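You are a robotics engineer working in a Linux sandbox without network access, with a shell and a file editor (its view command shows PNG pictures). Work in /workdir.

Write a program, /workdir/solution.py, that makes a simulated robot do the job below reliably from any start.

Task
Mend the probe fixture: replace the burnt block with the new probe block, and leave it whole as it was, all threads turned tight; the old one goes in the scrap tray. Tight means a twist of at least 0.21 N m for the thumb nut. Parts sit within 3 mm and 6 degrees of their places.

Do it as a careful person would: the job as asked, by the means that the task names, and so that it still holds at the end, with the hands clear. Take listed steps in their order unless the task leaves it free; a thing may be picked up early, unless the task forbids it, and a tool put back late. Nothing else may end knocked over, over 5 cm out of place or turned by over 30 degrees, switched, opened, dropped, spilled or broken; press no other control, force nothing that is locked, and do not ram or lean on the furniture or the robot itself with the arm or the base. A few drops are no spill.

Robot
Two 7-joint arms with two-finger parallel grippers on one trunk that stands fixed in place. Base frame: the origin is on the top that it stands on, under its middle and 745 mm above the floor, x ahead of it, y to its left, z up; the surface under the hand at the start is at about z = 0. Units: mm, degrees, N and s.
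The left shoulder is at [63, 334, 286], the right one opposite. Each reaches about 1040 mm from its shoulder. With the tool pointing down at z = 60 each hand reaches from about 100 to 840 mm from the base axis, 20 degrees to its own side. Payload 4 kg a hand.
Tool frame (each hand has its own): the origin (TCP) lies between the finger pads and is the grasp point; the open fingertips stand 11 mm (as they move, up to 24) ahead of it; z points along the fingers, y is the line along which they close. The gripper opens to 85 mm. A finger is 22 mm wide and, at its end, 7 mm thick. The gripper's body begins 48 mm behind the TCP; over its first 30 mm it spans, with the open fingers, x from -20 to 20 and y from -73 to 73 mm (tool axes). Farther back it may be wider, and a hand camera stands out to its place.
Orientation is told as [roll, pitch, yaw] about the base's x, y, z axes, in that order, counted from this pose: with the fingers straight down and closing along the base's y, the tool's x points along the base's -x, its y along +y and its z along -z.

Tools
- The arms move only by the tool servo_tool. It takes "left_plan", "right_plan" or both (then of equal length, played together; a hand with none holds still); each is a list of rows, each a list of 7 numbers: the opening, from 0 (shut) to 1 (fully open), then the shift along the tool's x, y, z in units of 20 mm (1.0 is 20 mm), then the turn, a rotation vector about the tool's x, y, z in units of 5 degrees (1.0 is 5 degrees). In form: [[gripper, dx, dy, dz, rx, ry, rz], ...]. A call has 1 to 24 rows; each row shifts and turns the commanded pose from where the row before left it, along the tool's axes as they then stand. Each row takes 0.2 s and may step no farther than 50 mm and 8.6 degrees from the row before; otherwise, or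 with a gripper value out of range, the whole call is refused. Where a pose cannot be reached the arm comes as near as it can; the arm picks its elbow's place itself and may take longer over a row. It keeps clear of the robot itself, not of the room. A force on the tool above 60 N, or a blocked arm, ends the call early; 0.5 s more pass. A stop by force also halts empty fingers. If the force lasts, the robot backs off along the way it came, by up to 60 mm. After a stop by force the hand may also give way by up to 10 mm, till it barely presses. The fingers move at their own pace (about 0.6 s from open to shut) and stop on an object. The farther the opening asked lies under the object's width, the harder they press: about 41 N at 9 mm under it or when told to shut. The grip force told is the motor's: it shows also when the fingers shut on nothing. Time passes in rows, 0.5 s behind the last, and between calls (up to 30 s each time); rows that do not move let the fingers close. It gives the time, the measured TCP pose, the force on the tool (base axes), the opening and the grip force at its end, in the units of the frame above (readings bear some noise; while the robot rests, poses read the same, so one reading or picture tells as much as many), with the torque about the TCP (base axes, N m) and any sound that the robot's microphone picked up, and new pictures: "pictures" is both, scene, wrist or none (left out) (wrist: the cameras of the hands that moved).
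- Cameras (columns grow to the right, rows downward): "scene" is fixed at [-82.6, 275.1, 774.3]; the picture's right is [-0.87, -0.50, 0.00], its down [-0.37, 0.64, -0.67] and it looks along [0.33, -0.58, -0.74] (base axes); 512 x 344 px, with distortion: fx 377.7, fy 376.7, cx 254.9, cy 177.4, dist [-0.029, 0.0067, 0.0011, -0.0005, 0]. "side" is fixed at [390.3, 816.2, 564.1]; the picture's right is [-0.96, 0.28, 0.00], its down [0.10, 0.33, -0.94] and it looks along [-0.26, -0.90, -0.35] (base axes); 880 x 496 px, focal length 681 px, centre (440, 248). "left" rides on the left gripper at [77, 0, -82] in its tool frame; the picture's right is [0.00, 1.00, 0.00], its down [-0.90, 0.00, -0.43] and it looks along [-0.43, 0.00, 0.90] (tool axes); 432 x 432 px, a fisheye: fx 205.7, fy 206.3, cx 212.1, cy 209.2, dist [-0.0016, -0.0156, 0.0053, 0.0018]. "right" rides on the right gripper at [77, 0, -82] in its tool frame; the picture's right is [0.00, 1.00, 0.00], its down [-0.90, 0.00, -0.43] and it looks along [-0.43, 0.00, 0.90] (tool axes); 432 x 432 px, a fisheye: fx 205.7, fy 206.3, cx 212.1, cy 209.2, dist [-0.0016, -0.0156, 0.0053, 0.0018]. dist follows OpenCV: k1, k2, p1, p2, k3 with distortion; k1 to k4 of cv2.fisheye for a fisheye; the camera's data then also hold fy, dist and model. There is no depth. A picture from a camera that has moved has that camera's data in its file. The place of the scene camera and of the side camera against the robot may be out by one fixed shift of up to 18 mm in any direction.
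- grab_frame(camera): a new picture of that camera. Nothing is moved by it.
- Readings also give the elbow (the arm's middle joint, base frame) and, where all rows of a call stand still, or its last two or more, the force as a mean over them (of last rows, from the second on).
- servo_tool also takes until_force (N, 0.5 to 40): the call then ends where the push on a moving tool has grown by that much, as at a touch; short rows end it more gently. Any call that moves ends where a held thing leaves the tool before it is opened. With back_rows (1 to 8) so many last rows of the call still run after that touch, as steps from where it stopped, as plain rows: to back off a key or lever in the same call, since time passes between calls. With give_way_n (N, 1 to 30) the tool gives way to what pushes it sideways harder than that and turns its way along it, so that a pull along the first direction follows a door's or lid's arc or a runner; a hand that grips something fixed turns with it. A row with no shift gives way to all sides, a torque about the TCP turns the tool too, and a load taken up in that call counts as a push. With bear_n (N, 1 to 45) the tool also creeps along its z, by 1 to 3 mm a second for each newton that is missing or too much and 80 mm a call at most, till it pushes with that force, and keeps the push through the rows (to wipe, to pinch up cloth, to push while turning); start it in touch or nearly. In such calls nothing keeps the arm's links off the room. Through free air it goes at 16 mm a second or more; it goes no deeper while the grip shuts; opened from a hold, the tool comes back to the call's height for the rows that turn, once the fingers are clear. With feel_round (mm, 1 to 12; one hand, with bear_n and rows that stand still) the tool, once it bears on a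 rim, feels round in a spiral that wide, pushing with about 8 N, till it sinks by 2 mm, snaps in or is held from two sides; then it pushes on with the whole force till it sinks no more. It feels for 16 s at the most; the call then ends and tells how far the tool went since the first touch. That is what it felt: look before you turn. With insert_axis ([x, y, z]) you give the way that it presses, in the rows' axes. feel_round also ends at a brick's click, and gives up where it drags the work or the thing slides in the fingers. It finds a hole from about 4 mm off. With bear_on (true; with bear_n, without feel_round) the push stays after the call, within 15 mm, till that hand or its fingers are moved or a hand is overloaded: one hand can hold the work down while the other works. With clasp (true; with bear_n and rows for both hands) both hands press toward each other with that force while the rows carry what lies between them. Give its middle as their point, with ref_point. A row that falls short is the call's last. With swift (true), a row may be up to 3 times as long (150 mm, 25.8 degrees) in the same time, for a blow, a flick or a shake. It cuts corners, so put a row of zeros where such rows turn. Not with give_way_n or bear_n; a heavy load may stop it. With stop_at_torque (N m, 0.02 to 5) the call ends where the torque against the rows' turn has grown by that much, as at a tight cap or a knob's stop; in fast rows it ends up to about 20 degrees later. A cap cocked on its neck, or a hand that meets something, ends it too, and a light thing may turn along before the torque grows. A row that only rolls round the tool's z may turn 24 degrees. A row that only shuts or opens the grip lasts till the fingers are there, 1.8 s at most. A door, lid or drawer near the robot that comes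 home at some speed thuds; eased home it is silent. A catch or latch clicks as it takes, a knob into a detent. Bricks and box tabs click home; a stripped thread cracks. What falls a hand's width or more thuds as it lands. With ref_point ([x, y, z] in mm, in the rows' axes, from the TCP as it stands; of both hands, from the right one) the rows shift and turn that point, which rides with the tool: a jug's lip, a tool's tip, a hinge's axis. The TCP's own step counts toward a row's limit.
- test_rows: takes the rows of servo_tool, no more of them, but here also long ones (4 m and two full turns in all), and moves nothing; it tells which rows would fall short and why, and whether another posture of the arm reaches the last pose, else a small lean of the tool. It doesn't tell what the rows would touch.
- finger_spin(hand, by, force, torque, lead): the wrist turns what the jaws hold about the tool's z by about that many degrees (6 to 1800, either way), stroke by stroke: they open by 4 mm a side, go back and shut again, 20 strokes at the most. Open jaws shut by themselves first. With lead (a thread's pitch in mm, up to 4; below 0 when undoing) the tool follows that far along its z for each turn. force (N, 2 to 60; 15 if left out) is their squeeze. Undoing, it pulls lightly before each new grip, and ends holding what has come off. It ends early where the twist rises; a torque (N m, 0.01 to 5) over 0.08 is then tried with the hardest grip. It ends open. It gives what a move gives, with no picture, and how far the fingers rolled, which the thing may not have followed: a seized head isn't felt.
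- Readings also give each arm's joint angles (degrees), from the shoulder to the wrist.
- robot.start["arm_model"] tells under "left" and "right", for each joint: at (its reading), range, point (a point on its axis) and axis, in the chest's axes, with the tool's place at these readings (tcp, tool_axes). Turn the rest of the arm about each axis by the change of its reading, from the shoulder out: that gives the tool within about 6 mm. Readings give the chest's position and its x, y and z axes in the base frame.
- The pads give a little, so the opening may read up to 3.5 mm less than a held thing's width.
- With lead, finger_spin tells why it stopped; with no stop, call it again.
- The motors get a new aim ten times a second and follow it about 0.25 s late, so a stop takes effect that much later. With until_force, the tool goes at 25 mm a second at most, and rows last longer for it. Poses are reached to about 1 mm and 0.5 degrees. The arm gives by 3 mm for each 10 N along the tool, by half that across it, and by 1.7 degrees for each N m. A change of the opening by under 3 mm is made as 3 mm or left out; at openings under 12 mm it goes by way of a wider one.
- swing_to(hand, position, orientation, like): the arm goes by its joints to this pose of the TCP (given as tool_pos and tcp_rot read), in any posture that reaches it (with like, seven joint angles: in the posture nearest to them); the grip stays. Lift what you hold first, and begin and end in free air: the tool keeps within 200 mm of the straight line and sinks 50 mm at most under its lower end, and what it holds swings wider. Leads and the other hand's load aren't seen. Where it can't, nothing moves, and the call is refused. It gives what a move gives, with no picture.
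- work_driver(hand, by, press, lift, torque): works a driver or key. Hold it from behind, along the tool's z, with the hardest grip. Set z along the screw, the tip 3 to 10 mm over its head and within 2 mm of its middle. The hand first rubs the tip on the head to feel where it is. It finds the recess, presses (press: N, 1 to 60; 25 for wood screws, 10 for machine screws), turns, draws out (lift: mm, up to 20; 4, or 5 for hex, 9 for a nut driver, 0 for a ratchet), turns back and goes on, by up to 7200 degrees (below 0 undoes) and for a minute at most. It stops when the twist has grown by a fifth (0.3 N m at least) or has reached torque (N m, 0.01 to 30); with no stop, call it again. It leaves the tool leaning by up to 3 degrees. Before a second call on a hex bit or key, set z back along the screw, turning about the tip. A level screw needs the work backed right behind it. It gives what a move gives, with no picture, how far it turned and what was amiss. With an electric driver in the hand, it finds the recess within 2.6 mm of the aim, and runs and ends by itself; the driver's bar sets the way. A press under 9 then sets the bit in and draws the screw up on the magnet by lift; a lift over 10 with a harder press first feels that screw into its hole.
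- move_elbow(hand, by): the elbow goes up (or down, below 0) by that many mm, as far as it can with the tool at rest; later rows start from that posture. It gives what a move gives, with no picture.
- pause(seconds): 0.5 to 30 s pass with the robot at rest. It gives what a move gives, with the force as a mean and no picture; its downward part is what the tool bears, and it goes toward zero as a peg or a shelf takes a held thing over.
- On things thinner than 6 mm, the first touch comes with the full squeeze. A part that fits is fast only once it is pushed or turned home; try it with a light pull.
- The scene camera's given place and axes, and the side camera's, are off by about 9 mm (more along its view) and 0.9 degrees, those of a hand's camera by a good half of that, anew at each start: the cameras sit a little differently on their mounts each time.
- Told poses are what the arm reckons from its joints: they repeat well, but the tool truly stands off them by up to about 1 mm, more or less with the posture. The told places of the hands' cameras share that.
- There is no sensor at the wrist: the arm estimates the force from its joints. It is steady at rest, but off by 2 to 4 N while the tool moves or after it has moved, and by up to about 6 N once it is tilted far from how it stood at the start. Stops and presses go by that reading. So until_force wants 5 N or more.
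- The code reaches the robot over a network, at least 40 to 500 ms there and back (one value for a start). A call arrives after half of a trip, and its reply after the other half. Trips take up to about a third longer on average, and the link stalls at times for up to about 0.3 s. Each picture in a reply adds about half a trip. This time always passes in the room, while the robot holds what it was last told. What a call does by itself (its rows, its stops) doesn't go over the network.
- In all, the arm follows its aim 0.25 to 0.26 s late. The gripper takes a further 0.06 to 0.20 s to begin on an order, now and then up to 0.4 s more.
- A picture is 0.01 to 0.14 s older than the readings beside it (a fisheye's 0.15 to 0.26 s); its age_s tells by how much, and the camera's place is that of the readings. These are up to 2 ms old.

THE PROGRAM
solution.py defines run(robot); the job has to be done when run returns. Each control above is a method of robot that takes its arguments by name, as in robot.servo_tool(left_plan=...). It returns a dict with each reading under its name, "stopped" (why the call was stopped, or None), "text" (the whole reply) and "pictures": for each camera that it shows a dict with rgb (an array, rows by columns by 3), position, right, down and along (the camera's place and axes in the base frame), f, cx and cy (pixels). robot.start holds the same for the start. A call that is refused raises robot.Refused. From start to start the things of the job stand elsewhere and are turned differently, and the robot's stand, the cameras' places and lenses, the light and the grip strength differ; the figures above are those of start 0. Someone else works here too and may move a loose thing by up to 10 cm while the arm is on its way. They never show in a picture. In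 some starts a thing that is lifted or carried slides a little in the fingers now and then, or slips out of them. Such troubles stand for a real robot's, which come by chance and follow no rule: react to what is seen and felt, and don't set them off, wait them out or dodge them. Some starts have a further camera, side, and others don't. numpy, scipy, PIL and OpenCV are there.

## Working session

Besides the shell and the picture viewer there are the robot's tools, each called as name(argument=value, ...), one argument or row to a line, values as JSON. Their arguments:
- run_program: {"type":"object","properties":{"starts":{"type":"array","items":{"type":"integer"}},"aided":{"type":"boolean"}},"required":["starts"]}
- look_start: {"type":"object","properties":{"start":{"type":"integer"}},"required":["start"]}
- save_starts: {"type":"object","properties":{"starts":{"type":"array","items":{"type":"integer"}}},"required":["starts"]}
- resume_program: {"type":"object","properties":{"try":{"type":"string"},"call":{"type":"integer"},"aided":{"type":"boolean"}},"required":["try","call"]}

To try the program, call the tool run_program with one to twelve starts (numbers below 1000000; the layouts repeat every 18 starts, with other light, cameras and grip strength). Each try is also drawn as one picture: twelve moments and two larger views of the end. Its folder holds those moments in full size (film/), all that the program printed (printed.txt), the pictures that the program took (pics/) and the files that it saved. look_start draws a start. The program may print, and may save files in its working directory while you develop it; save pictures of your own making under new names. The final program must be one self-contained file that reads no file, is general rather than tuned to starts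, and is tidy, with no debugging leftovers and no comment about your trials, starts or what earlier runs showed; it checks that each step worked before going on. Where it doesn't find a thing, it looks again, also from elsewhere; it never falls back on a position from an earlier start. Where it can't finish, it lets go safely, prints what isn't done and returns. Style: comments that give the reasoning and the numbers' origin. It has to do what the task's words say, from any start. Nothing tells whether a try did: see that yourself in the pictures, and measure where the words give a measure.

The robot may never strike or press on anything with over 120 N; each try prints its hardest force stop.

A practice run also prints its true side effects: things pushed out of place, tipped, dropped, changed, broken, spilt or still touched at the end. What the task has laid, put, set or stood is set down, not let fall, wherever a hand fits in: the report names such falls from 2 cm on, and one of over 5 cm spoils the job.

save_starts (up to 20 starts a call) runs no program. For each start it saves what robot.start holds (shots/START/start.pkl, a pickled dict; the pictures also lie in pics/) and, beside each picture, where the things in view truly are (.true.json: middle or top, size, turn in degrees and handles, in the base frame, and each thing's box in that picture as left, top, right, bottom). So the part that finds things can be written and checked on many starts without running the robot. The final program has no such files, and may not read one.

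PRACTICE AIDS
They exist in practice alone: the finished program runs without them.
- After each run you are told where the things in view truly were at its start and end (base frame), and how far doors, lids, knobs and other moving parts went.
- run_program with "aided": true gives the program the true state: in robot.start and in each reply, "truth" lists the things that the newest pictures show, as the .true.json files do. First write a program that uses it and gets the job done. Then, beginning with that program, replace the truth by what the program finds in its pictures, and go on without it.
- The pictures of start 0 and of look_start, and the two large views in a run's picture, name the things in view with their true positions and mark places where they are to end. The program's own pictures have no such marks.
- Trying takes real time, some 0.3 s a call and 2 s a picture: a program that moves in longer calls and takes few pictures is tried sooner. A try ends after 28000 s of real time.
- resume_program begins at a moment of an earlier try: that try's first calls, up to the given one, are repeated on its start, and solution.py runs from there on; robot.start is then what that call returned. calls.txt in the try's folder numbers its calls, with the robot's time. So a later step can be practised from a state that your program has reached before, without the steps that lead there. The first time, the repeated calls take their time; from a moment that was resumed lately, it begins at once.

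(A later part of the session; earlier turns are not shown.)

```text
go left t 29.2 [169.6, 61.1, 170.1] [0.1, -0.2, 99.9] F [-1.5, 0.9, -0.6] T [-0.07, -0.28, -0.02] w 85.1 0.1 q [61.7, 9.6, -6.7, 125.2, 1.5, 45.4, 10.7] el [97.9, 271.0, 700.9] stop None
16.696894884109497

start 3: the program ran to its end; ended at 40 s after 22 calls; force stops 0; side effects: none; picture: runs/012_start3/film.png
truly, at the start (base frame, mm): probe block middle [94.0, -112.0, 15.0], turned 10.0 degrees; guide plate middle [177.0, -265.0, 45.0], turned -90.0 degrees; thumb nut middle [177.0, -203.0, 58.0], turned -90.0 degrees; thumb nut middle [177.0, -327.0, 58.0], turned -90.0 degrees; burnt block middle [177.0, -265.0, 39.0], turned -90.0 degrees; scrap tray top [117.0, -540.0, 4.0], turned -69.0 degrees; leaflet middle [404.0, -191.0, 133.0], turned -109.0 degrees; small probe carton middle [547.0, 155.0, 50.0], turned -86.0 degrees; small pin carton middle [537.0, -765.0, 50.0], turned -89.0 degrees
truly, at the end (base frame, mm): probe block middle [94.0, -112.0, 15.0], turned 10.0 degrees; guide plate middle [177.0, -265.0, 45.0], turned -90.0 degrees; thumb nut middle [177.0, -203.0, 58.0], turned -90.0 degrees; thumb nut middle [177.0, -327.0, 58.0], turned -90.0 degrees; burnt block middle [177.0, -265.0, 39.0], turned -90.0 degrees; scrap tray top [117.0, -540.0, 4.0], turned -69.0 degrees; leaflet middle [404.0, -191.0, 133.0], turned -109.0 degrees; scrap tray middle [117.0, -540.0, 20.0], turned -69.0 degrees
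go left t 0.9 [455.0, -64.2, 399.4] [0.0, 0.0, 0.0] F [-0.5, 0.1, 3.3] T [-0.19, -0.06, 0.07] w 85.2 0.1 q [46.9, 37.5, 6.3, 36.0, -4.0, 106.6, 137.0] el [239.0, 145.9, 619.1] stop None
go right t 2.4 [423.1, -490.8, 400.0] [-0.1, 0.1, 0.1] F [1.3, -1.4, -1.2] T [0.18, 0.22, -0.01] w 85.2 0.0 q [7.3, 12.7, 41.5, 77.6, -8.2, 92.8, -146.8] el [157.0, -325.0, 695.0] stop None
go right t 4.0 [329.6, -500.3, 399.6] [0.0, -0.1, 0.1] F [0.3, -0.4, -1.6] T [-0.06, 0.09, 0.05] w 85.2 0.1 q [8.8, -0.7, 41.3, 90.0, 0.4, 90.4, -147.4] el [60.0, -337.0, 707.3] stop None
park right t 7.3 [59.0, -627.7, 361.0] [0.0, -0.2, -8.1] F [0.8, -0.4, 0.0] T [0.0, 0.1, 0.06] w 85.2 0.1 q [-1.7, -17.2, 69.6, 100.1, 16.0, 86.1, -118.8] el [-58.7, -335.9, 689.1] stop None
go left t 9.3 [329.6, -204.4, 380.3] [0.3, -0.3, 20.0] F [-0.2, 0.4, 1.5] T [-0.21, 0.19, 0.14] w 85.2 0.1 q [64.8, 47.0, 7.9, 21.0, -5.9, 112.4, 98.4] el [196.1, 52.9, 572.0] stop None
go left t 13.5 [200.2, -105.5, 300.7] [0.3, 0.4, 100.0] F [-0.8, 0.0, 2.9] T [-0.15, -0.1, -0.04] w 85.2 0.0 q [87.2, 21.2, 22.8, 82.6, -8.7, 77.6, 15.9] el [73.0, 176.0, 676.9] stop None
go left t 17.4 [190.2, -165.4, 299.2] [0.2, 0.0, -179.7] F [0.9, 0.4, 1.5] T [-0.25, 0.3, -0.08] w 85.2 0.0 q [97.7, 31.5, 40.7, 71.3, -20.1, 84.1, -59.7] el [37.0, 107.9, 642.8] stop None
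go left t 20.0 [157.2, -244.1, 149.8] [-0.4, -0.1, 179.7] F [-2.5, 0.4, 1.5] T [-0.3, -0.26, 0.07] w 85.2 0.0 q [97.9, 47.8, 36.3, 69.8, -27.5, 71.2, -61.7] el [23.1, 18.0, 565.0] stop None
go left t 23.4 [175.4, -305.0, 140.1] [0.2, -0.1, -119.9] F [-0.9, 0.2, 2.6] T [-0.19, -0.14, -0.1] w 85.2 0.0 q [96.4, 58.9, 47.2, 52.3, -39.4, 81.5, -120.6] el [26.8, -31.1, 499.0] stop None
go left t 27.0 [178.1, -264.8, 150.5] [0.2, -0.1, 179.8] F [-0.5, -1.1, 0.2] T [-0.07, -0.12, -0.08] w 85.2 0.1 q [94.8, 50.5, 36.3, 63.8, -28.6, 73.7, -61.0] el [39.0, 3.0, 550.4] stop None
go left t 30.5 [176.6, -214.1, 109.1] [-0.3, -0.2, 90.0] F [-0.1, -0.7, 2.1] T [0.04, -0.12, 0.01] w 85.2 0.1 q [86.2, 44.4, 15.1, 78.9, -12.0, 58.4, 21.1] el [85.1, 35.0, 584.8] stop None
go left t 34.8 [247.8, -176.0, 170.9] [0.0, 0.1, 10.2] F [0.2, 0.6, 0.9] T [-0.25, 0.05, 0.03] w 85.2 0.0 q [66.0, 38.0, -6.1, 78.1, 4.1, 64.0, 97.1] el [170.1, 96.0, 618.1] stop None
go left t 38.9 [169.8, -112.0, 169.4] [0.1, 0.1, 99.7] F [-0.6, -0.8, 0.6] T [0.1, -0.14, -0.02] w 85.2 0.0 q [87.3, 28.1, 16.9, 97.4, -9.7, 55.9, 13.5] el [74.9, 130.1, 656.1] stop None
23.140167474746704

start 4: the program ran to its end; ended at 35 s after 22 calls; force stops 0; side effects: none; picture: runs/012_start4/film.png
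truly, at the start (base frame, mm): probe block middle [250.0, 361.0, 15.0], turned -3.0 degrees; guide plate middle [177.0, 135.0, 45.0], turned -90.0 degrees; thumb nut middle [177.0, 197.0, 58.0], turned -90.0 degrees; thumb nut middle [177.0, 73.0, 58.0], turned -90.0 degrees; burnt block middle [177.0, 135.0, 39.0], turned -90.0 degrees; scrap tray top [118.0, -132.0, 4.0], turned -93.0 degrees; leaflet middle [467.0, 78.0, 133.0], turned -102.0 degrees; small probe carton middle [547.0, 555.0, 50.0], turned -86.0 degrees; scrap tray middle [118.0, -132.0, 20.0], turned -93.0 degrees
truly, at the end (base frame, mm): probe block middle [250.0, 361.0, 15.0], turned -3.0 degrees; guide plate middle [177.0, 135.0, 45.0], turned -90.0 degrees; thumb nut middle [177.0, 197.0, 58.0], turned -90.0 degrees; thumb nut middle [177.0, 73.0, 58.0], turned -90.0 degrees; burnt block middle [177.0, 135.0, 39.0], turned -90.0 degrees; scrap tray top [118.0, -132.0, 4.0], turned -93.0 degrees; leaflet middle [467.0, 78.0, 133.0], turned -102.0 degrees; long red sleeve middle [129.0, 729.0, 20.0], turned -90.0 degrees; long red sleeve middle [165.0, 729.0, 20.0], turned -90.0 degrees; long red sleeve middle [129.0, 761.0, 20.0], turned -90.0 degrees; long red sleeve middle [165.0, 761.0, 20.0], turned -90.0 degrees; small probe carton middle [547.0, 555.0, 50.0], turned -86.0 degrees
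go right t 1.2 [376.1, 18.8, 400.0] [0.0, -0.1, -0.1] F [0.0, -0.6, -1.7] T [-0.16, 0.04, -0.05] w 85.1 0.0 q [49.4, 22.0, 2.9, 61.9, -1.0, 96.1, 133.0] el [167.1, -213.9, 676.1] stop None
go left t 2.2 [434.6, 497.5, 399.8] [0.0, -0.1, 0.0] F [-1.3, 1.0, -0.6] T [-0.14, -0.15, 0.01] w 85.1 0.1 q [-0.1, 13.9, 33.1, 75.2, -7.6, 93.0, -148.0] el [164.9, 336.9, 693.2] stop None
go left t 4.6 [329.9, 330.0, 400.4] [0.0, 0.0, 0.0] F [-0.1, 1.7, 1.6] T [-0.12, 0.21, -0.02] w 85.1 0.1 q [-30.7, -6.1, -26.1, 94.3, -2.6, 91.2, -175.4] el [16.0, 310.9, 703.8] stop None
park left t 9.7 [59.0, 627.9, 361.2] [0.1, -0.2, 7.8] F [1.3, 0.1, -0.1] T [0.07, 0.26, 0.02] w 85.1 0.1 q [-1.7, -17.2, 69.5, 100.1, 16.0, 86.0, -118.6] el [-59.0, 336.1, 689.1] stop None
go right t 11.0 [329.2, 75.5, 380.1] [0.1, 0.0, -19.9] F [-0.4, 0.5, -0.2] T [-0.07, -0.14, 0.02] w 85.1 0.1 q [58.8, 24.2, 4.4, 62.2, -1.8, 93.6, 105.3] el [154.1, -185.0, 669.0] stop None
go right t 14.1 [199.9, -25.5, 300.2] [0.0, -0.1, -100.0] F [0.6, 0.3, -0.5] T [0.0, 0.0, 0.03] w 85.1 0.0 q [75.5, 4.7, 11.3, 103.0, -0.9, 72.4, 16.1] el [74.0, -297.1, 705.2] stop None
go right t 17.2 [190.9, 35.5, 300.4] [0.1, -0.2, 180.0] F [0.3, 0.2, -0.6] T [0.03, -0.02, 0.05] w 85.1 0.0 q [85.4, 11.9, 19.1, 94.8, -4.2, 74.1, -65.5] el [73.1, -242.0, 696.9] stop None
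go right t 18.9 [157.1, 115.6, 149.3] [0.1, 0.1, -179.9] F [0.8, -0.5, 0.8] T [-0.02, 0.02, -0.14] w 85.1 0.1 q [88.9, 29.9, 16.5, 98.7, -10.1, 52.9, -68.2] el [70.0, -118.9, 650.2] stop None
go right t 21.5 [177.0, 174.5, 140.8] [-0.2, -0.1, 119.5] F [0.5, 0.2, -0.5] T [-0.15, 0.08, -0.03] w 85.1 0.0 q [95.2, 39.2, 30.8, 86.9, -21.9, 59.7, -119.5] el [42.0, -62.0, 610.1] stop None
go right t 24.0 [177.1, 134.7, 149.9] [-0.1, -0.2, -179.7] F [1.0, -0.6, -0.4] T [0.02, 0.21, 0.05] w 85.1 0.1 q [85.1, 32.3, 14.5, 94.0, -9.7, 54.8, -66.8] el [85.0, -104.9, 641.0] stop None
go right t 27.2 [177.1, 85.5, 109.3] [0.0, -0.1, -90.0] F [-0.3, 0.7, 0.3] T [-0.16, -0.02, 0.11] w 85.1 0.1 q [67.9, 31.4, -9.0, 105.4, 6.8, 43.9, 9.6] el [147.1, -129.9, 644.9] stop None
go right t 30.3 [246.9, 45.3, 171.0] [0.4, 0.0, -9.9] F [-0.2, -0.1, -0.6] T [-0.21, -0.06, -0.14] w 85.1 0.0 q [40.5, 27.3, -32.2, 103.1, 17.5, 54.2, 90.0] el [208.1, -210.9, 660.9] stop None
go right t 34.5 [250.5, 300.4, 169.5] [0.1, -0.1, -100.0] F [1.7, -0.5, 0.9] T [-0.02, 0.24, -0.08] w 85.1 0.2 q [71.0, 56.0, -6.8, 42.1, 5.9, 82.2, 4.4] el [179.1, -1.9, 522.0] stop None
20.54693603515625

start 5: the program ran to its end; ended at 32 s after 22 calls; force stops 0; side effects: none; picture: runs/012_start5/film.png
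truly, at the start (base frame, mm): probe block middle [161.0, -26.0, 15.0], turned -169.0 degrees; guide plate middle [177.0, -265.0, 45.0], turned -90.0 degrees; thumb nut middle [177.0, -203.0, 58.0], turned -90.0 degrees; thumb nut middle [177.0, -327.0, 58.0], turned -90.0 degrees; burnt block middle [177.0, -265.0, 39.0], turned -90.0 degrees; scrap tray top [162.0, -571.0, 4.0], turned -89.0 degrees; small probe carton middle [547.0, 155.0, 50.0], turned -86.0 degrees; leaflet middle [366.0, -341.0, 133.0], turned -85.0 degrees; small pin carton middle [537.0, -765.0, 50.0], turned -89.0 degrees; scrap tray middle [162.0, -571.0, 20.0], turned -89.0 degrees
truly, at the end (base frame, mm): probe block middle [161.0, -26.0, 15.0], turned -169.0 degrees; guide plate middle [177.0, -265.0, 45.0], turned -90.0 degrees; thumb nut middle [177.0, -203.0, 58.0], turned -90.0 degrees; thumb nut middle [177.0, -327.0, 58.0], turned -90.0 degrees; burnt block middle [177.0, -265.0, 39.0], turned -90.0 degrees; scrap tray top [162.0, -571.0, 4.0], turned -89.0 degrees; scrap tray middle [162.0, -571.0, 20.0], turned -89.0 degrees; leaflet middle [366.0, -341.0, 133.0], turned -85.0 degrees; small probe carton middle [547.0, 155.0, 50.0], turned -86.0 degrees
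go left t 1.4 [534.8, -94.0, 342.7] [0.0, 0.0, 0.0] F [-0.1, 0.0, 0.2] T [-0.04, -0.14, -0.06] w 85.1 0.0 q [41.0, 58.0, -14.5, 5.5, 13.7, 116.6, 137.5] el [332.0, 100.9, 509.9] stop None
go right t 2.2 [387.7, -560.0, 400.5] [-0.1, -0.2, -0.2] F [1.2, -1.3, 1.2] T [0.32, 0.13, -0.17] w 85.1 0.2 q [-14.8, 11.9, 26.9, 76.9, -5.4, 92.3, -139.3] el [145.1, -359.0, 697.0] stop None
go right t 3.4 [329.6, -499.4, 399.4] [-0.2, -0.3, -0.2] F [0.6, -0.8, 1.6] T [0.37, 0.17, -0.11] w 85.1 0.0 q [-8.8, -0.4, 23.6, 89.9, 0.1, 90.1, -147.8] el [59.0, -336.0, 707.0] stop None
park right t 6.5 [59.0, -628.1, 360.6] [0.0, -0.3, -8.1] F [2.5, -0.7, 3.3] T [0.33, 0.36, -0.03] w 85.1 0.0 q [-0.8, -17.8, 69.8, 100.1, 16.5, 86.2, -119.5] el [-63.0, -338.1, 688.1] stop None
go left t 8.4 [329.7, -204.6, 379.4] [0.0, 0.0, 20.0] F [1.7, 0.3, 0.1] T [0.03, 0.21, 0.05] w 85.1 0.0 q [60.5, 47.3, -13.5, 21.6, 10.6, 111.6, 94.2] el [217.0, 63.9, 571.8] stop None
go left t 11.6 [200.5, -104.4, 300.6] [-0.1, 0.2, 100.2] F [1.6, 0.0, 1.5] T [0.02, 0.27, 0.04] w 85.1 0.0 q [70.0, 20.9, -2.8, 81.9, 1.1, 77.1, 6.9] el [116.1, 191.1, 679.1] stop None
go left t 14.7 [189.5, -165.8, 299.8] [-0.1, -0.3, 179.7] F [0.3, 0.5, -1.1] T [-0.12, -0.07, 0.03] w 85.1 0.0 q [83.0, 28.8, 13.9, 70.0, -6.9, 82.2, -69.6] el [90.0, 128.1, 654.0] stop None
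go left t 16.6 [157.7, -245.8, 149.5] [0.0, 0.0, -179.8] F [0.6, 1.2, 0.8] T [-0.16, 0.07, 0.13] w 85.1 0.0 q [86.1, 44.8, 11.7, 69.2, -9.0, 66.9, -74.4] el [86.2, 34.1, 584.0] stop None
go left t 19.3 [176.7, -304.0, 139.8] [0.0, 0.1, -120.1] F [-0.9, 1.5, 0.7] T [-0.16, -0.11, 0.0] w 85.1 0.0 q [89.3, 55.4, 26.0, 51.6, -21.7, 77.0, -128.5] el [71.0, -18.0, 523.0] stop None
go left t 21.9 [177.5, -265.2, 149.8] [0.1, 0.1, 179.9] F [-0.3, -0.8, 0.2] T [0.09, -0.12, -0.11] w 85.1 0.0 q [84.5, 47.8, 12.5, 63.1, -9.8, 69.9, -72.5] el [95.1, 19.0, 568.1] stop None
go left t 25.1 [176.4, -214.2, 108.6] [-0.1, 0.2, 89.8] F [0.3, -0.4, 1.9] T [0.02, -0.01, -0.03] w 85.1 0.1 q [72.7, 44.4, -9.3, 78.8, 7.8, 57.1, 6.6] el [153.0, 51.0, 587.1] stop None
go left t 28.3 [247.3, -175.7, 170.4] [0.0, 0.2, 10.1] F [-0.8, -0.3, 0.6] T [0.09, -0.16, -0.11] w 85.1 0.1 q [52.2, 41.8, -31.8, 77.7, 22.3, 66.7, 83.8] el [236.0, 113.8, 601.8] stop None
go left t 31.8 [169.4, -26.0, 170.7] [-0.1, 0.1, 100.2] F [1.3, -0.1, -0.3] T [0.05, 0.07, 0.03] w 85.1 0.1 q [63.6, 19.1, -11.7, 111.9, 5.0, 49.4, 1.8] el [124.9, 210.0, 684.0] stop None
20.278499126434326

start 6: the program ran to its end; ended at 35 s after 22 calls; force stops 0; side effects: none; picture: runs/012_start6/film.png
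truly, at the start (base frame, mm): probe block middle [195.0, -42.0, 15.0], turned 168.0 degrees; guide plate middle [177.0, -265.0, 45.0], turned -90.0 degrees; thumb nut middle [177.0, -203.0, 58.0], turned -90.0 degrees; thumb nut middle [177.0, -327.0, 58.0], turned -90.0 degrees; burnt block middle [177.0, -265.0, 39.0], turned -90.0 degrees; scrap tray top [124.0, -571.0, 4.0], turned -89.0 degrees; small pin carton middle [537.0, -765.0, 50.0], turned -89.0 degrees; leaflet middle [458.0, -246.0, 133.0], turned -88.0 degrees; small probe carton middle [547.0, 155.0, 50.0], turned -86.0 degrees; scrap tray middle [124.0, -571.0, 20.0], turned -89.0 degrees
truly, at the end (base frame, mm): probe block middle [195.0, -42.0, 15.0], turned 168.0 degrees; guide plate middle [177.0, -265.0, 45.0], turned -90.0 degrees; thumb nut middle [177.0, -203.0, 58.0], turned -90.0 degrees; thumb nut middle [177.0, -327.0, 58.0], turned -90.0 degrees; burnt block middle [177.0, -265.0, 39.0], turned -90.0 degrees; scrap tray top [124.0, -571.0, 4.0], turned -89.0 degrees; leaflet middle [458.0, -246.0, 133.0], turned -88.0 degrees; scrap tray middle [124.0, -571.0, 20.0], turned -89.0 degrees; long red sleeve middle [165.0, 329.0, 20.0], turned -90.0 degrees; long red sleeve middle [129.0, 329.0, 20.0], turned -90.0 degrees; small probe carton middle [547.0, 155.0, 50.0], turned -86.0 degrees
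go left t 0.9 [457.9, -44.3, 399.5] [0.0, 0.0, 0.0] F [1.2, -1.4, 0.2] T [0.32, 0.11, -0.03] w 85.3 0.0 q [45.4, 34.9, 6.0, 40.6, -3.6, 104.5, 138.6] el [233.9, 161.9, 630.0] stop None
go right t 2.3 [415.3, -626.6, 399.8] [0.0, 0.0, 0.0] F [1.1, 0.2, -1.3] T [-0.07, 0.19, 0.03] w 85.3 0.1 q [-31.6, 20.8, 13.8, 64.0, -4.9, 95.7, -135.9] el [186.0, -414.0, 679.1] stop None
go right t 3.9 [330.2, -499.9, 399.5] [-0.1, 0.0, 0.1] F [1.5, 0.0, -0.1] T [-0.02, 0.14, -0.04] w 85.3 0.0 q [-22.1, 0.3, 10.3, 89.2, 0.0, 90.4, -147.5] el [61.0, -336.1, 707.0] stop None
park right t 7.7 [59.5, -628.7, 360.9] [0.1, 0.0, -7.8] F [-0.5, 0.3, -0.2] T [0.04, -0.15, 0.07] w 85.3 0.0 q [-0.2, -17.6, 70.4, 99.9, 16.5, 86.4, -119.2] el [-62.0, -338.9, 689.1] stop None
go left t 10.3 [331.3, -205.3, 381.5] [0.0, 0.0, 19.9] F [0.6, 0.1, 0.1] T [0.12, 0.08, -0.07] w 85.3 0.0 q [64.3, 47.3, 7.1, 20.2, -5.6, 112.7, 98.5] el [199.0, 53.1, 570.8] stop None
go left t 14.3 [199.0, -104.8, 298.9] [-0.1, -0.2, 99.9] F [1.2, -0.6, 1.0] T [0.15, 0.13, -0.1] w 85.3 0.0 q [88.7, 21.6, 24.4, 82.6, -8.8, 77.9, 16.1] el [69.1, 172.8, 676.0] stop None
go left t 17.6 [190.0, -165.3, 299.8] [0.1, 0.1, -179.8] F [0.3, 0.8, 0.6] T [0.05, 0.09, -0.1] w 85.3 0.1 q [97.4, 31.3, 39.8, 71.1, -19.6, 84.0, -60.0] el [38.0, 108.9, 642.9] stop None
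go left t 19.5 [157.3, -246.3, 149.9] [0.0, 0.1, -179.9] F [0.4, 0.5, 0.2] T [-0.12, 0.06, -0.01] w 85.3 0.0 q [98.0, 47.8, 36.4, 69.9, -27.7, 70.7, -62.0] el [23.0, 17.9, 565.9] stop None
go left t 22.2 [176.0, -304.7, 140.3] [-0.1, 0.0, -120.2] F [1.1, -0.8, 2.0] T [0.11, 0.29, -0.04] w 85.3 0.1 q [96.2, 59.1, 47.4, 52.0, -39.7, 82.0, -120.2] el [28.0, -31.9, 498.1] stop None
go left t 24.8 [177.6, -264.3, 150.4] [0.1, -0.2, 179.8] F [0.4, -0.3, 1.2] T [0.08, -0.08, -0.07] w 85.3 0.0 q [94.8, 50.6, 36.3, 63.8, -28.7, 73.9, -61.0] el [38.9, 2.9, 550.1] stop None
go left t 28.1 [176.5, -214.9, 110.9] [-0.1, -0.1, 90.2] F [0.9, 0.0, -0.2] T [0.14, 0.15, -0.01] w 85.3 0.0 q [86.1, 44.2, 14.9, 78.9, -12.0, 58.4, 20.9] el [86.0, 35.9, 586.0] stop None
go left t 31.4 [247.0, -174.4, 169.1] [-0.2, 0.1, 10.2] F [1.2, -0.6, 0.9] T [0.09, 0.11, -0.05] w 85.3 0.1 q [65.8, 37.8, -6.4, 79.0, 4.2, 63.3, 97.2] el [170.9, 98.2, 619.0] stop None
go left t 34.8 [195.4, -42.5, 169.8] [0.0, 0.2, 100.0] F [1.4, -1.3, 1.0] T [0.3, 0.04, 0.04] w 85.3 0.1 q [82.7, 21.4, 17.1, 108.6, -8.0, 51.0, 18.2] el [84.9, 177.0, 677.2] stop None
20.8030788898468

start 7: the program ran to its end; ended at 31 s after 22 calls; force stops 0; side effects: none; picture: runs/012_start7/film.png
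truly, at the start (base frame, mm): probe block middle [61.0, -188.0, 15.0], turned 51.0 degrees; guide plate middle [177.0, -265.0, 45.0], turned -90.0 degrees; thumb nut middle [177.0, -203.0, 58.0], turned -90.0 degrees; thumb nut middle [177.0, -327.0, 58.0], turned -90.0 degrees; burnt block middle [177.0, -265.0, 39.0], turned -90.0 degrees; scrap tray top [152.0, -532.0, 4.0], turned -67.0 degrees; small pin carton middle [537.0, -765.0, 50.0], turned -89.0 degrees; leaflet middle [386.0, -303.0, 133.0], turned -94.0 degrees; small probe carton middle [547.0, 155.0, 50.0], turned -86.0 degrees; scrap tray middle [152.0, -532.0, 20.0], turned -67.0 degrees
truly, at the end (base frame, mm): probe block middle [61.0, -188.0, 15.0], turned 51.0 degrees; guide plate middle [177.0, -265.0, 45.0], turned -90.0 degrees; thumb nut middle [177.0, -203.0, 58.0], turned -90.0 degrees; thumb nut middle [177.0, -327.0, 58.0], turned -90.0 degrees; burnt block middle [177.0, -265.0, 39.0], turned -90.0 degrees; scrap tray top [152.0, -532.0, 4.0], turned -67.0 degrees; leaflet middle [386.0, -303.0, 133.0], turned -94.0 degrees; scrap tray middle [152.0, -532.0, 20.0], turned -67.0 degrees
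go left t 0.8 [454.4, -71.0, 399.5] [0.0, 0.0, 0.0] F [0.3, -0.8, -2.2] T [0.17, 0.04, -0.01] w 85.1 0.1 q [46.5, 38.5, 3.8, 34.1, -2.5, 107.4, 135.7] el [243.7, 142.9, 614.9] stop None
go right t 2.0 [470.3, -595.9, 400.8] [-0.2, 0.0, -0.1] F [-0.3, 0.1, -0.5] T [-0.02, -0.05, -0.07] w 85.1 0.0 q [-16.8, 25.9, 30.4, 58.2, -12.8, 98.8, -137.5] el [237.1, -389.9, 662.8] stop None
go right t 3.7 [330.0, -500.1, 400.2] [0.0, 0.0, 0.0] F [-0.4, 0.1, 1.8] T [0.11, -0.24, -0.02] w 85.1 0.1 q [-4.4, -0.1, 28.2, 89.6, 0.1, 90.5, -147.4] el [61.9, -335.9, 707.1] stop None
park right t 6.4 [59.3, -627.8, 360.7] [0.0, -0.1, -8.1] F [1.0, 0.4, 0.8] T [0.08, 0.08, -0.02] w 85.1 0.0 q [-0.9, -17.6, 69.8, 100.1, 16.4, 86.2, -119.4] el [-61.1, -338.0, 689.0] stop None
go left t 8.1 [330.0, -205.1, 379.2] [0.2, -0.1, 20.0] F [0.8, -1.9, -1.4] T [0.32, -0.05, -0.09] w 85.1 0.0 q [64.2, 47.0, 5.6, 21.3, -4.2, 112.0, 98.0] el [199.1, 55.2, 571.9] stop None
go left t 11.1 [200.4, -105.1, 300.6] [0.0, 0.2, 100.3] F [1.1, -1.6, -3.7] T [0.33, 0.1, -0.11] w 85.1 0.0 q [85.3, 21.0, 19.8, 82.5, -7.2, 77.5, 14.5] el [78.0, 177.8, 678.1] stop None
go left t 14.2 [189.5, -165.0, 299.5] [0.1, 0.2, 179.7] F [0.7, -1.5, -2.1] T [0.28, 0.16, -0.02] w 85.1 0.2 q [96.6, 30.9, 37.9, 71.2, -18.4, 83.6, -60.4] el [41.9, 111.0, 645.0] stop None
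go left t 15.9 [157.6, -246.3, 150.1] [0.0, -0.3, -179.9] F [1.6, -1.6, -0.5] T [0.33, 0.09, -0.04] w 85.1 0.0 q [96.6, 47.3, 33.8, 69.7, -26.0, 70.4, -63.0] el [30.0, 19.0, 568.0] stop None
go left t 18.3 [176.3, -304.4, 139.8] [0.0, 0.3, -120.1] F [-0.7, -1.4, -0.8] T [0.18, -0.09, -0.06] w 85.1 0.0 q [95.6, 58.7, 45.2, 51.7, -37.5, 81.5, -121.3] el [32.1, -31.1, 500.9] stop None
go left t 20.8 [176.4, -264.4, 149.8] [0.3, 0.0, 179.7] F [0.2, -1.8, -0.9] T [0.28, -0.08, 0.08] w 85.1 0.1 q [94.0, 49.9, 33.6, 64.1, -26.5, 72.8, -62.3] el [44.1, 6.1, 553.9] stop None
go left t 23.9 [177.4, -215.4, 110.4] [0.0, 0.0, 90.4] F [1.2, -1.1, -1.2] T [0.25, 0.14, -0.13] w 85.1 0.1 q [84.6, 44.1, 12.4, 78.8, -10.1, 58.1, 19.3] el [92.8, 38.0, 587.0] stop None
go left t 27.1 [247.5, -174.8, 170.5] [-0.1, 0.1, 9.7] F [-0.4, -2.3, -0.9] T [0.32, -0.17, -0.13] w 85.1 0.0 q [64.2, 38.0, -9.1, 78.5, 6.1, 63.8, 96.2] el [177.0, 100.0, 618.1] stop None
go left t 30.4 [169.5, -188.4, 169.9] [0.1, -0.3, 100.6] F [0.8, -2.7, -0.3] T [0.37, 0.07, -0.08] w 85.1 0.0 q [85.5, 36.9, 13.1, 80.9, -8.8, 63.5, 8.5] el [85.1, 78.0, 621.8] stop None
19.894432067871094

start 8: the program ran to its end; ended at 34 s after 22 calls; force stops 0; side effects: none; picture: runs/012_start8/film.png
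truly, at the start (base frame, mm): probe block middle [46.0, 114.0, 15.0], turned -166.0 degrees; guide plate middle [177.0, -65.0, 45.0], turned -90.0 degrees; thumb nut middle [177.0, -3.0, 58.0], turned -90.0 degrees; thumb nut middle [177.0, -127.0, 58.0], turned -90.0 degrees; burnt block middle [177.0, -65.0, 39.0], turned -90.0 degrees; scrap tray top [197.0, -371.0, 4.0], turned -95.0 degrees; small pin carton middle [537.0, -565.0, 50.0], turned -89.0 degrees; leaflet middle [372.0, 10.0, 133.0], turned -73.0 degrees; scrap tray middle [197.0, -371.0, 20.0], turned -95.0 degrees
truly, at the end (base frame, mm): probe block middle [46.0, 114.0, 15.0], turned -166.0 degrees; guide plate middle [177.0, -65.0, 45.0], turned -90.0 degrees; thumb nut middle [177.0, -3.0, 58.0], turned -90.0 degrees; thumb nut middle [177.0, -127.0, 58.0], turned -90.0 degrees; burnt block middle [177.0, -65.0, 39.0], turned -90.0 degrees; scrap tray top [197.0, -371.0, 4.0], turned -95.0 degrees; leaflet middle [372.0, 10.0, 133.0], turned -73.0 degrees
go left t 1.0 [452.3, -79.3, 399.3] [0.0, 0.0, 0.0] F [1.0, 1.0, -1.8] T [-0.31, 0.12, -0.08] w 85.2 0.1 q [48.9, 39.6, 9.4, 32.1, -6.3, 108.6, 136.4] el [241.2, 130.9, 609.0] stop None
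go right t 2.4 [475.8, -581.8, 400.3] [-0.1, -0.1, 0.0] F [0.5, 1.5, -0.8] T [-0.34, 0.13, -0.02] w 85.2 0.0 q [-15.4, 25.2, 29.2, 59.0, -12.1, 98.3, -139.6] el [234.0, -384.1, 665.0] stop None
go right t 5.2 [329.9, -329.8, 399.6] [-0.1, -0.1, 0.0] F [-0.4, 2.8, -0.4] T [-0.36, -0.01, 0.1] w 85.2 0.1 q [-32.0, -6.2, -27.3, 94.5, -2.8, 90.9, -175.2] el [15.9, -310.0, 704.1] stop None
park right t 10.3 [61.3, -626.6, 361.8] [-1.1, 0.0, -7.1] F [4.4, 12.2, 5.9] T [-0.99, 0.26, 0.53] w 84.4 0.0 q [-2.4, -18.3, 66.7, 100.9, 17.3, 85.8, -120.2] el [-67.1, -333.9, 687.0] stop None
go left t 11.9 [329.8, -5.1, 380.4] [0.0, -0.1, 20.1] F [2.6, -0.2, 0.0] T [-0.15, 0.31, -0.18] w 85.2 0.0 q [58.4, 15.8, 10.4, 74.4, -2.7, 89.9, 111.5] el [125.0, 233.9, 690.1] stop None
go left t 14.9 [200.2, 95.3, 299.8] [0.1, -0.1, 100.0] F [1.3, -0.8, 1.0] T [-0.04, -0.03, -0.09] w 85.2 0.1 q [66.9, -3.7, 7.5, 111.5, 0.5, 72.3, 20.5] el [55.1, 356.0, 705.9] stop None
go left t 17.9 [190.0, 35.1, 300.1] [-0.2, -0.1, -179.7] F [0.0, 1.0, -3.1] T [-0.18, 0.06, -0.11] w 85.2 0.0 q [67.6, 3.3, 1.8, 104.6, -0.2, 72.4, -66.0] el [73.9, 310.1, 706.0] stop None
go left t 19.6 [156.6, -46.1, 150.4] [-0.1, -0.1, 179.7] F [1.6, -0.2, -0.2] T [0.0, 0.32, 0.04] w 85.2 0.0 q [73.9, 22.4, -1.9, 110.8, 1.0, 47.0, -76.1] el [109.9, 178.0, 675.0] stop None
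go left t 22.1 [177.0, -105.1, 141.3] [0.2, -0.2, -120.0] F [0.8, 0.9, -1.1] T [-0.33, 0.14, -0.13] w 85.2 0.1 q [84.1, 29.7, 13.5, 100.6, -8.6, 50.5, -126.9] el [87.1, 122.1, 651.0] stop None
go left t 24.6 [176.5, -64.7, 149.9] [0.3, 0.1, 179.9] F [0.1, -0.4, -1.0] T [-0.06, 0.08, -0.25] w 85.2 0.0 q [71.7, 24.7, -2.3, 107.0, 1.3, 48.0, -74.6] el [120.3, 165.0, 668.0] stop None
go left t 27.7 [177.6, -14.4, 109.5] [0.1, 0.0, 89.9] F [-0.3, 0.0, -0.3] T [-0.17, -0.09, -0.04] w 85.2 0.0 q [51.9, 27.0, -25.5, 117.6, 18.0, 39.0, 1.1] el [181.1, 185.1, 662.1] stop None
go left t 30.7 [246.9, 24.8, 169.7] [-0.1, -0.3, 9.7] F [2.5, 0.7, 0.0] T [-0.35, 0.17, -0.15] w 85.2 0.0 q [20.3, 25.4, -51.4, 113.6, 25.3, 52.5, 85.4] el [228.0, 275.9, 667.9] stop None
go left t 34.0 [169.7, 58.8, 170.1] [0.0, -0.1, 100.8] F [1.4, -1.0, -1.3] T [0.19, 0.24, 0.0] w 85.2 0.0 q [39.4, 12.1, -32.9, 124.3, 9.1, 45.9, 1.1] el [130.1, 281.1, 698.0] stop None
21.203834056854248

start 9: the program ran to its end; ended at 39 s after 22 calls; force stops 0; side effects: none; picture: runs/012_start9/film.png
truly, at the start (base frame, mm): probe block middle [73.0, 166.0, 15.0], turned 47.0 degrees; guide plate middle [127.0, -15.0, 45.0], turned -90.0 degrees; thumb nut middle [127.0, 47.0, 58.0], turned -90.0 degrees; thumb nut middle [127.0, -77.0, 58.0], turned -90.0 degrees; burnt block middle [127.0, -15.0, 39.0], turned -90.0 degrees; scrap tray top [212.0, -315.0, 4.0], turned -103.0 degrees; small pin carton middle [487.0, -515.0, 50.0], turned -89.0 degrees; leaflet middle [346.0, 55.0, 133.0], turned -103.0 degrees; scrap tray middle [212.0, -315.0, 20.0], turned -103.0 degrees
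truly, at the end (base frame, mm): probe block middle [73.0, 166.0, 15.0], turned 47.0 degrees; guide plate middle [127.0, -15.0, 45.0], turned -90.0 degrees; thumb nut middle [127.0, 47.0, 58.0], turned -90.0 degrees; thumb nut middle [127.0, -77.0, 58.0], turned -90.0 degrees; burnt block middle [127.0, -15.0, 39.0], turned -90.0 degrees; scrap tray top [212.0, -315.0, 4.0], turned -103.0 degrees; leaflet middle [346.0, 55.0, 133.0], turned -103.0 degrees; scrap tray middle [212.0, -315.0, 20.0], turned -103.0 degrees; small pin carton middle [487.0, -515.0, 50.0], turned -89.0 degrees
11] w 85.3 0.1 q [31.1, 39.3, -1.0, 32.6, 0.6, 108.0, 148.3] el [290.8, 196.9, 611.3] stop None
go right t 2.7 [440.7, -390.8, 399.5] [-0.1, -0.2, 0.1] F [-0.7, -0.7, -0.4] T [0.04, 0.12, -0.02] w 85.3 0.0 q [40.6, 15.1, 67.5, 80.3, -13.9, 93.4, -154.6] el [152.9, -262.0, 691.1] stop None
go right t 5.0 [331.1, -330.4, 400.3] [-0.1, -0.4, 0.1] F [0.1, 0.1, -0.4] T [-0.1, 0.13, 0.24] w 85.3 0.1 q [90.5, 24.5, 127.0, 96.6, -19.7, 97.9, -143.6] el [73.9, -151.3, 667.2] stop None
park right t 9.9 [195.0, -554.7, 352.8] [6.0, 7.2, -3.0] F [-1.0, -1.5, -1.5] T [0.05, 0.01, 0.01] w 85.3 0.1 q [24.5, -6.9, 74.9, 100.4, 7.7, 90.7, -134.1] el [24.1, -357.0, 704.0] stop stopped (right hand): the arm was blocked (forearm on something outside); the commanded pose is now the measured one
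go left t 12.1 [329.0, 44.9, 380.2] [0.0, 0.1, 20.0] F [1.2, 0.7, 0.3] T [0.07, 0.07, 0.05] w 85.3 0.1 q [43.3, 10.8, -3.9, 80.9, 0.7, 88.3, 112.8] el [121.0, 279.9, 698.9] stop None
go left t 15.6 [200.5, 145.0, 299.8] [-0.3, -0.3, 99.9] F [0.6, 1.3, 0.6] T [-0.06, 0.2, 0.12] w 85.3 0.0 q [47.3, -9.2, -4.7, 116.1, -0.4, 73.1, 28.2] el [18.2, 382.9, 701.0] stop None
go left t 19.2 [190.8, 84.9, 300.0] [0.4, -0.2, -179.9] F [-0.6, 0.6, 0.8] T [-0.1, -0.2, 0.0] w 85.3 0.0 q [42.8, -2.8, -17.4, 110.5, -1.3, 72.0, -59.9] el [47.9, 349.0, 706.0] stop None
go left t 21.5 [106.6, 5.4, 150.0] [-0.2, 0.3, -179.9] F [0.7, 0.9, -0.7] T [-0.01, -0.08, 0.03] w 85.3 0.2 q [61.6, 18.0, -25.2, 120.7, 11.4, 43.7, -94.1] el [126.0, 221.0, 687.1] stop None
go left t 24.5 [126.8, -54.4, 139.8] [-0.2, -0.1, -119.9] F [1.1, 2.8, 0.6] T [-0.22, 0.1, 0.03] w 85.3 0.1 q [73.6, 23.9, -8.2, 111.2, 4.3, 45.1, -144.3] el [113.0, 169.0, 671.1] stop None
go left t 27.6 [127.2, -15.2, 149.5] [0.0, -0.1, 180.0] F [-0.2, 0.2, 0.1] T [-0.08, 0.04, -0.09] w 85.3 0.1 q [60.3, 20.4, -23.5, 116.8, 11.2, 44.9, -90.4] el [137.0, 207.0, 681.0] stop None
go left t 31.0 [127.4, 35.3, 110.9] [-0.3, -0.1, 89.8] F [0.6, 0.5, 0.6] T [-0.02, -0.01, 0.12] w 85.3 0.0 q [43.1, 25.1, -44.1, 127.8, 29.6, 37.4, -18.6] el [192.0, 215.9, 668.9] stop None
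go left t 34.6 [197.0, 74.5, 169.5] [0.0, 0.5, 10.2] F [1.1, 0.7, -0.5] T [-0.03, 0.17, -0.01] w 85.3 0.1 q [2.8, 32.4, -81.7, 124.0, 38.4, 57.3, 63.6] el [280.2, 330.0, 644.0] stop None
go left t 38.4 [170.1, 60.1, 170.0] [-0.1, -0.1, 100.3] F [1.1, 1.2, 0.2] T [-0.07, 0.0, -0.01] w 85.3 0.1 q [23.1, 16.5, -53.8, 124.0, 18.2, 47.6, -8.5] el [169.0, 292.0, 690.9] stop None
23.608633279800415

start 11: the program ran to its end; ended at 44 s after 22 calls; force stops 0; side effects: none; picture: runs/012_start11/film.png
truly, at the start (base frame, mm): probe block middle [289.0, 281.0, 15.0], turned -77.0 degrees; guide plate middle [177.0, 135.0, 45.0], turned -90.0 degrees; thumb nut middle [177.0, 197.0, 58.0], turned -90.0 degrees; thumb nut middle [177.0, 73.0, 58.0], turned -90.0 degrees; burnt block middle [177.0, 135.0, 39.0], turned -90.0 degrees; scrap tray top [212.0, -124.0, 4.0], turned -54.0 degrees; small probe carton middle [547.0, 555.0, 50.0], turned -86.0 degrees; leaflet middle [460.0, 163.0, 133.0], turned -85.0 degrees; scrap tray middle [212.0, -124.0, 20.0], turned -54.0 degrees; long red sleeve middle [165.0, 729.0, 20.0], turned -90.0 degrees; long red sleeve middle [165.0, 761.0, 20.0], turned -90.0 degrees; long red sleeve middle [129.0, 729.0, 20.0], turned -90.0 degrees; long red sleeve middle [129.0, 761.0, 20.0], turned -90.0 degrees
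truly, at the end (base frame, mm): probe block middle [289.0, 281.0, 15.0], turned -77.0 degrees; guide plate middle [177.0, 135.0, 45.0], turned -90.0 degrees; thumb nut middle [177.0, 197.0, 58.0], turned -90.0 degrees; thumb nut middle [177.0, 73.0, 58.0], turned -90.0 degrees; burnt block middle [177.0, 135.0, 39.0], turned -90.0 degrees; scrap tray top [212.0, -124.0, 4.0], turned -54.0 degrees; leaflet middle [460.0, 163.0, 133.0], turned -85.0 degrees; long red sleeve middle [129.0, 729.0, 20.0], turned -90.0 degrees; long red sleeve middle [165.0, 729.0, 20.0], turned -90.0 degrees; long red sleeve middle [129.0, 761.0, 20.0], turned -90.0 degrees; long red sleeve middle [165.0, 761.0, 20.0], turned -90.0 degrees; small probe carton middle [547.0, 555.0, 50.0], turned -86.0 degrees; scrap tray middle [212.0, -124.0, 20.0], turned -54.0 degrees
go right t 1.2 [375.5, 11.9, 400.4] [0.1, -0.1, 0.1] F [-1.0, 1.3, 0.0] T [-0.13, -0.14, -0.12] w 85.1 0.0 q [48.8, 21.1, 2.8, 63.2, -1.0, 95.7, 133.8] el [164.1, -219.1, 678.0] stop None
go left t 2.7 [409.8, 569.8, 399.6] [0.1, 0.0, -0.1] F [-0.7, 0.6, -0.1] T [-0.13, -0.23, 0.02] w 85.1 0.1 q [-17.3, 15.5, 24.7, 72.3, -6.3, 93.5, -139.1] el [168.0, 370.0, 691.0] stop None
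go left t 5.6 [330.1, 330.1, 401.0] [0.1, 0.1, -0.1] F [-0.5, -1.2, -0.9] T [0.11, -0.14, -0.03] w 85.1 0.0 q [-30.8, -6.0, -26.2, 94.2, -2.6, 91.3, -175.3] el [16.9, 311.1, 704.1] stop None
park left t 11.7 [58.4, 628.0, 361.2] [0.2, -0.3, 8.2] F [-1.3, 0.5, -0.5] T [0.0, -0.31, -0.02] w 85.1 0.1 q [-1.6, -17.5, 69.4, 100.2, 16.3, 86.0, -119.2] el [-60.9, 336.1, 689.0] stop None
go right t 13.2 [330.3, 75.0, 379.8] [-0.4, 0.0, -20.0] F [0.0, 0.1, -0.9] T [0.09, -0.18, -0.18] w 85.1 0.1 q [58.6, 24.5, 4.2, 61.7, -1.6, 94.2, 105.1] el [156.1, -184.1, 669.0] stop None
go right t 17.2 [200.1, -24.7, 299.3] [0.2, 0.4, -99.9] F [1.5, 0.9, -0.1] T [-0.1, 0.25, -0.08] w 85.1 0.1 q [75.1, 4.5, 10.8, 103.5, -0.8, 71.7, 15.9] el [74.0, -298.9, 705.1] stop None
go right t 21.2 [190.1, 34.9, 299.5] [0.1, 0.1, 179.9] F [-0.2, -0.5, -0.3] T [0.08, -0.02, -0.11] w 85.1 0.1 q [84.8, 11.8, 17.9, 95.0, -3.6, 73.8, -66.3] el [73.7, -243.0, 696.9] stop None
go right t 24.0 [155.8, 115.3, 150.7] [-0.1, 0.0, -180.0] F [-0.2, 0.2, -0.9] T [0.09, -0.1, -0.14] w 85.1 0.0 q [88.1, 29.6, 15.2, 98.8, -9.4, 52.8, -69.0] el [73.1, -120.8, 651.1] stop None
go right t 27.4 [177.5, 175.0, 139.5] [0.2, 0.0, 120.0] F [-0.8, -0.5, -0.5] T [0.05, -0.13, -0.04] w 85.1 0.0 q [94.1, 39.4, 29.4, 86.4, -21.2, 60.0, -119.5] el [46.7, -60.9, 609.1] stop None
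go right t 30.8 [177.2, 135.1, 150.7] [0.0, -0.2, -180.0] F [-0.6, 1.6, -0.6] T [-0.18, -0.13, -0.04] w 85.1 0.0 q [85.3, 32.3, 14.9, 93.7, -9.8, 55.3, -67.0] el [84.2, -104.9, 640.0] stop None
go right t 34.3 [177.2, 85.1, 110.5] [0.4, 0.0, -90.0] F [-1.0, 0.4, 0.1] T [-0.08, -0.23, -0.11] w 85.1 0.1 q [68.2, 31.1, -8.7, 105.7, 7.0, 43.6, 9.3] el [144.9, -131.0, 647.1] stop None
go right t 38.3 [246.7, 45.5, 169.5] [0.1, 0.4, -9.7] F [-0.7, 0.3, -0.8] T [-0.17, -0.07, -0.12] w 85.1 0.0 q [39.4, 28.1, -33.8, 102.8, 18.2, 54.7, 89.6] el [215.0, -210.9, 659.0] stop None
go right t 42.7 [290.2, 280.2, 168.8] [0.0, 0.0, -100.4] F [-1.3, -0.1, -0.6] T [0.04, -0.24, -0.11] w 85.1 0.1 q [66.9, 54.7, -6.8, 45.1, 5.6, 80.5, 7.8] el [199.1, -17.1, 530.0] stop None
20.79595398902893

start 14: the program ran to its end; ended at 44 s after 22 calls; force stops 0; side effects: none; picture: runs/012_start14/film.png
truly, at the start (base frame, mm): probe block middle [53.0, 207.0, 15.0], turned 138.0 degrees; guide plate middle [177.0, 135.0, 45.0], turned -90.0 degrees; thumb nut middle [177.0, 197.0, 58.0], turned -90.0 degrees; thumb nut middle [177.0, 73.0, 58.0], turned -90.0 degrees; burnt block middle [177.0, 135.0, 39.0], turned -90.0 degrees; scrap tray top [149.0, -130.0, 4.0], turned -87.0 degrees; leaflet middle [466.0, 73.0, 133.0], turned -81.0 degrees; small probe carton middle [547.0, 555.0, 50.0], turned -86.0 degrees; scrap tray middle [149.0, -130.0, 20.0], turned -87.0 degrees; long red sleeve middle [165.0, 729.0, 20.0], turned -90.0 degrees
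truly, at the end (base frame, mm): probe block middle [53.0, 207.0, 15.0], turned 138.0 degrees; guide plate middle [177.0, 135.0, 45.0], turned -90.0 degrees; thumb nut middle [177.0, 197.0, 58.0], turned -90.0 degrees; thumb nut middle [177.0, 73.0, 58.0], turned -90.0 degrees; burnt block middle [177.0, 135.0, 39.0], turned -90.0 degrees; scrap tray top [149.0, -130.0, 4.0], turned -87.0 degrees; leaflet middle [466.0, 73.0, 133.0], turned -81.0 degrees; long red sleeve middle [129.0, 729.0, 20.0], turned -90.0 degrees; long red sleeve middle [165.0, 729.0, 20.0], turned -90.0 degrees; long red sleeve middle [129.0, 761.0, 20.0], turned -90.0 degrees; scrap tray middle [149.0, -130.0, 20.0], turned -87.0 degrees; long red sleeve middle [165.0, 761.0, 20.0], turned -90.0 degrees
go right t 1.6 [375.7, 14.4, 400.1] [0.1, -0.1, 0.0] F [-0.2, 2.3, 0.7] T [-0.58, 0.05, 0.17] w 85.3 0.1 q [46.2, 21.5, -1.8, 62.6, 0.7, 95.8, 132.2] el [171.0, -222.1, 676.9] stop None
go left t 2.7 [389.9, 547.9, 400.4] [0.1, -0.1, 0.1] F [-2.0, -1.5, 0.9] T [0.32, -0.27, 0.07] w 85.3 0.1 q [-11.5, 11.3, 28.6, 77.7, -5.4, 92.2, -140.6] el [142.9, 353.0, 698.2] stop None
go left t 5.6 [329.8, 330.1, 400.0] [0.1, 0.0, 0.1] F [-0.4, 0.4, 1.0] T [-0.09, 0.0, 0.05] w 85.3 0.0 q [-30.6, -6.1, -26.0, 94.4, -2.6, 91.1, -175.4] el [15.8, 311.0, 704.0] stop None
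park left t 11.7 [59.5, 628.0, 360.8] [-0.1, -0.1, 7.8] F [-1.2, -0.6, -1.3] T [0.17, -0.11, 0.07] w 85.3 0.0 q [-0.6, -17.6, 70.0, 100.0, 16.4, 86.3, -119.1] el [-60.8, 337.9, 688.8] stop None
go right t 13.2 [329.8, 75.3, 379.4] [-0.3, -0.1, -20.0] F [0.3, 1.1, 1.2] T [-0.16, -0.11, 0.26] w 85.3 0.0 q [57.7, 24.5, 2.5, 61.8, -0.9, 94.0, 104.5] el [157.9, -184.8, 668.8] stop None
go right t 17.4 [199.9, -24.9, 300.1] [0.0, 0.3, -100.3] F [-0.4, 0.9, 0.4] T [-0.15, 0.0, 0.15] w 85.3 0.0 q [71.4, 4.5, 7.0, 103.2, -0.7, 72.0, 15.4] el [75.8, -299.0, 705.0] stop None
go right t 21.4 [189.9, 34.9, 299.9] [-0.1, 0.0, 180.0] F [-0.6, 1.1, 1.3] T [-0.21, -0.33, 0.19] w 85.3 0.1 q [81.8, 11.6, 14.3, 95.1, -3.0, 73.7, -66.9] el [77.9, -246.0, 698.0] stop None
go right t 24.1 [156.2, 114.8, 149.9] [0.4, -0.1, -179.8] F [0.2, 0.9, -0.3] T [-0.28, -0.22, 0.06] w 85.3 0.2 q [85.9, 29.7, 12.1, 98.4, -7.5, 53.0, -70.6] el [81.2, -121.1, 650.0] stop None
go right t 27.6 [177.4, 175.7, 140.0] [-0.3, 0.0, 120.0] F [-1.3, 0.5, 0.1] T [-0.23, -0.47, 0.15] w 85.3 0.0 q [92.9, 38.8, 26.8, 86.6, -19.0, 59.0, -121.4] el [52.9, -64.0, 611.9] stop None
go right t 31.0 [177.6, 134.2, 150.1] [-0.2, 0.0, -179.8] F [-0.2, 0.4, -0.1] T [-0.15, 0.03, 0.25] w 85.3 0.1 q [83.8, 32.0, 12.4, 94.2, -8.1, 54.5, -68.3] el [89.9, -108.1, 642.1] stop None
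go right t 34.6 [176.2, 84.4, 109.0] [0.1, 0.0, -89.9] F [-0.4, 2.4, -0.2] T [-0.58, 0.07, 0.15] w 85.3 0.0 q [65.5, 31.6, -12.6, 105.7, 9.7, 43.7, 6.9] el [156.2, -133.0, 645.1] stop None
go right t 38.6 [247.3, 45.4, 170.3] [-0.2, 0.2, -10.0] F [-0.9, 0.8, -1.8] T [-0.44, -0.06, 0.0] w 85.3 0.1 q [38.1, 28.8, -36.1, 102.3, 19.9, 55.7, 87.7] el [220.8, -212.2, 655.8] stop None
go right t 42.8 [169.9, 207.1, 171.0] [0.0, -0.2, -100.1] F [-1.2, 0.9, 1.1] T [-0.26, -0.5, 0.08] w 85.3 0.1 q [72.1, 39.6, -11.2, 75.7, 7.8, 65.6, -4.2] el [147.0, -76.9, 611.0] stop None
21.699763774871826
```

```bash
cd /workdir; ls runs; for r in runs/01[2-9]* runs/02*; do tail -1 $r/printed.txt; done
```

```text
002_start0
003_start0
004_start0
005_start0
006_start0
007_start0
008_start0
009_start0
010_start0
011_start0
012_start0
012_start1
012_start11
012_start14
012_start2
012_start3
012_start4
012_start5
012_start6
012_start7
012_start8
012_start9
20.272576570510864
17.84997296333313
20.79595398902893
21.699763774871826
16.696894884109497
23.140167474746704
20.54693603515625
20.278499126434326
20.8030788898468
19.894432067871094
21.203834056854248
23.608633279800415tail: cannot open 'runs/02*/printed.txt' for reading: No such file or directory
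```

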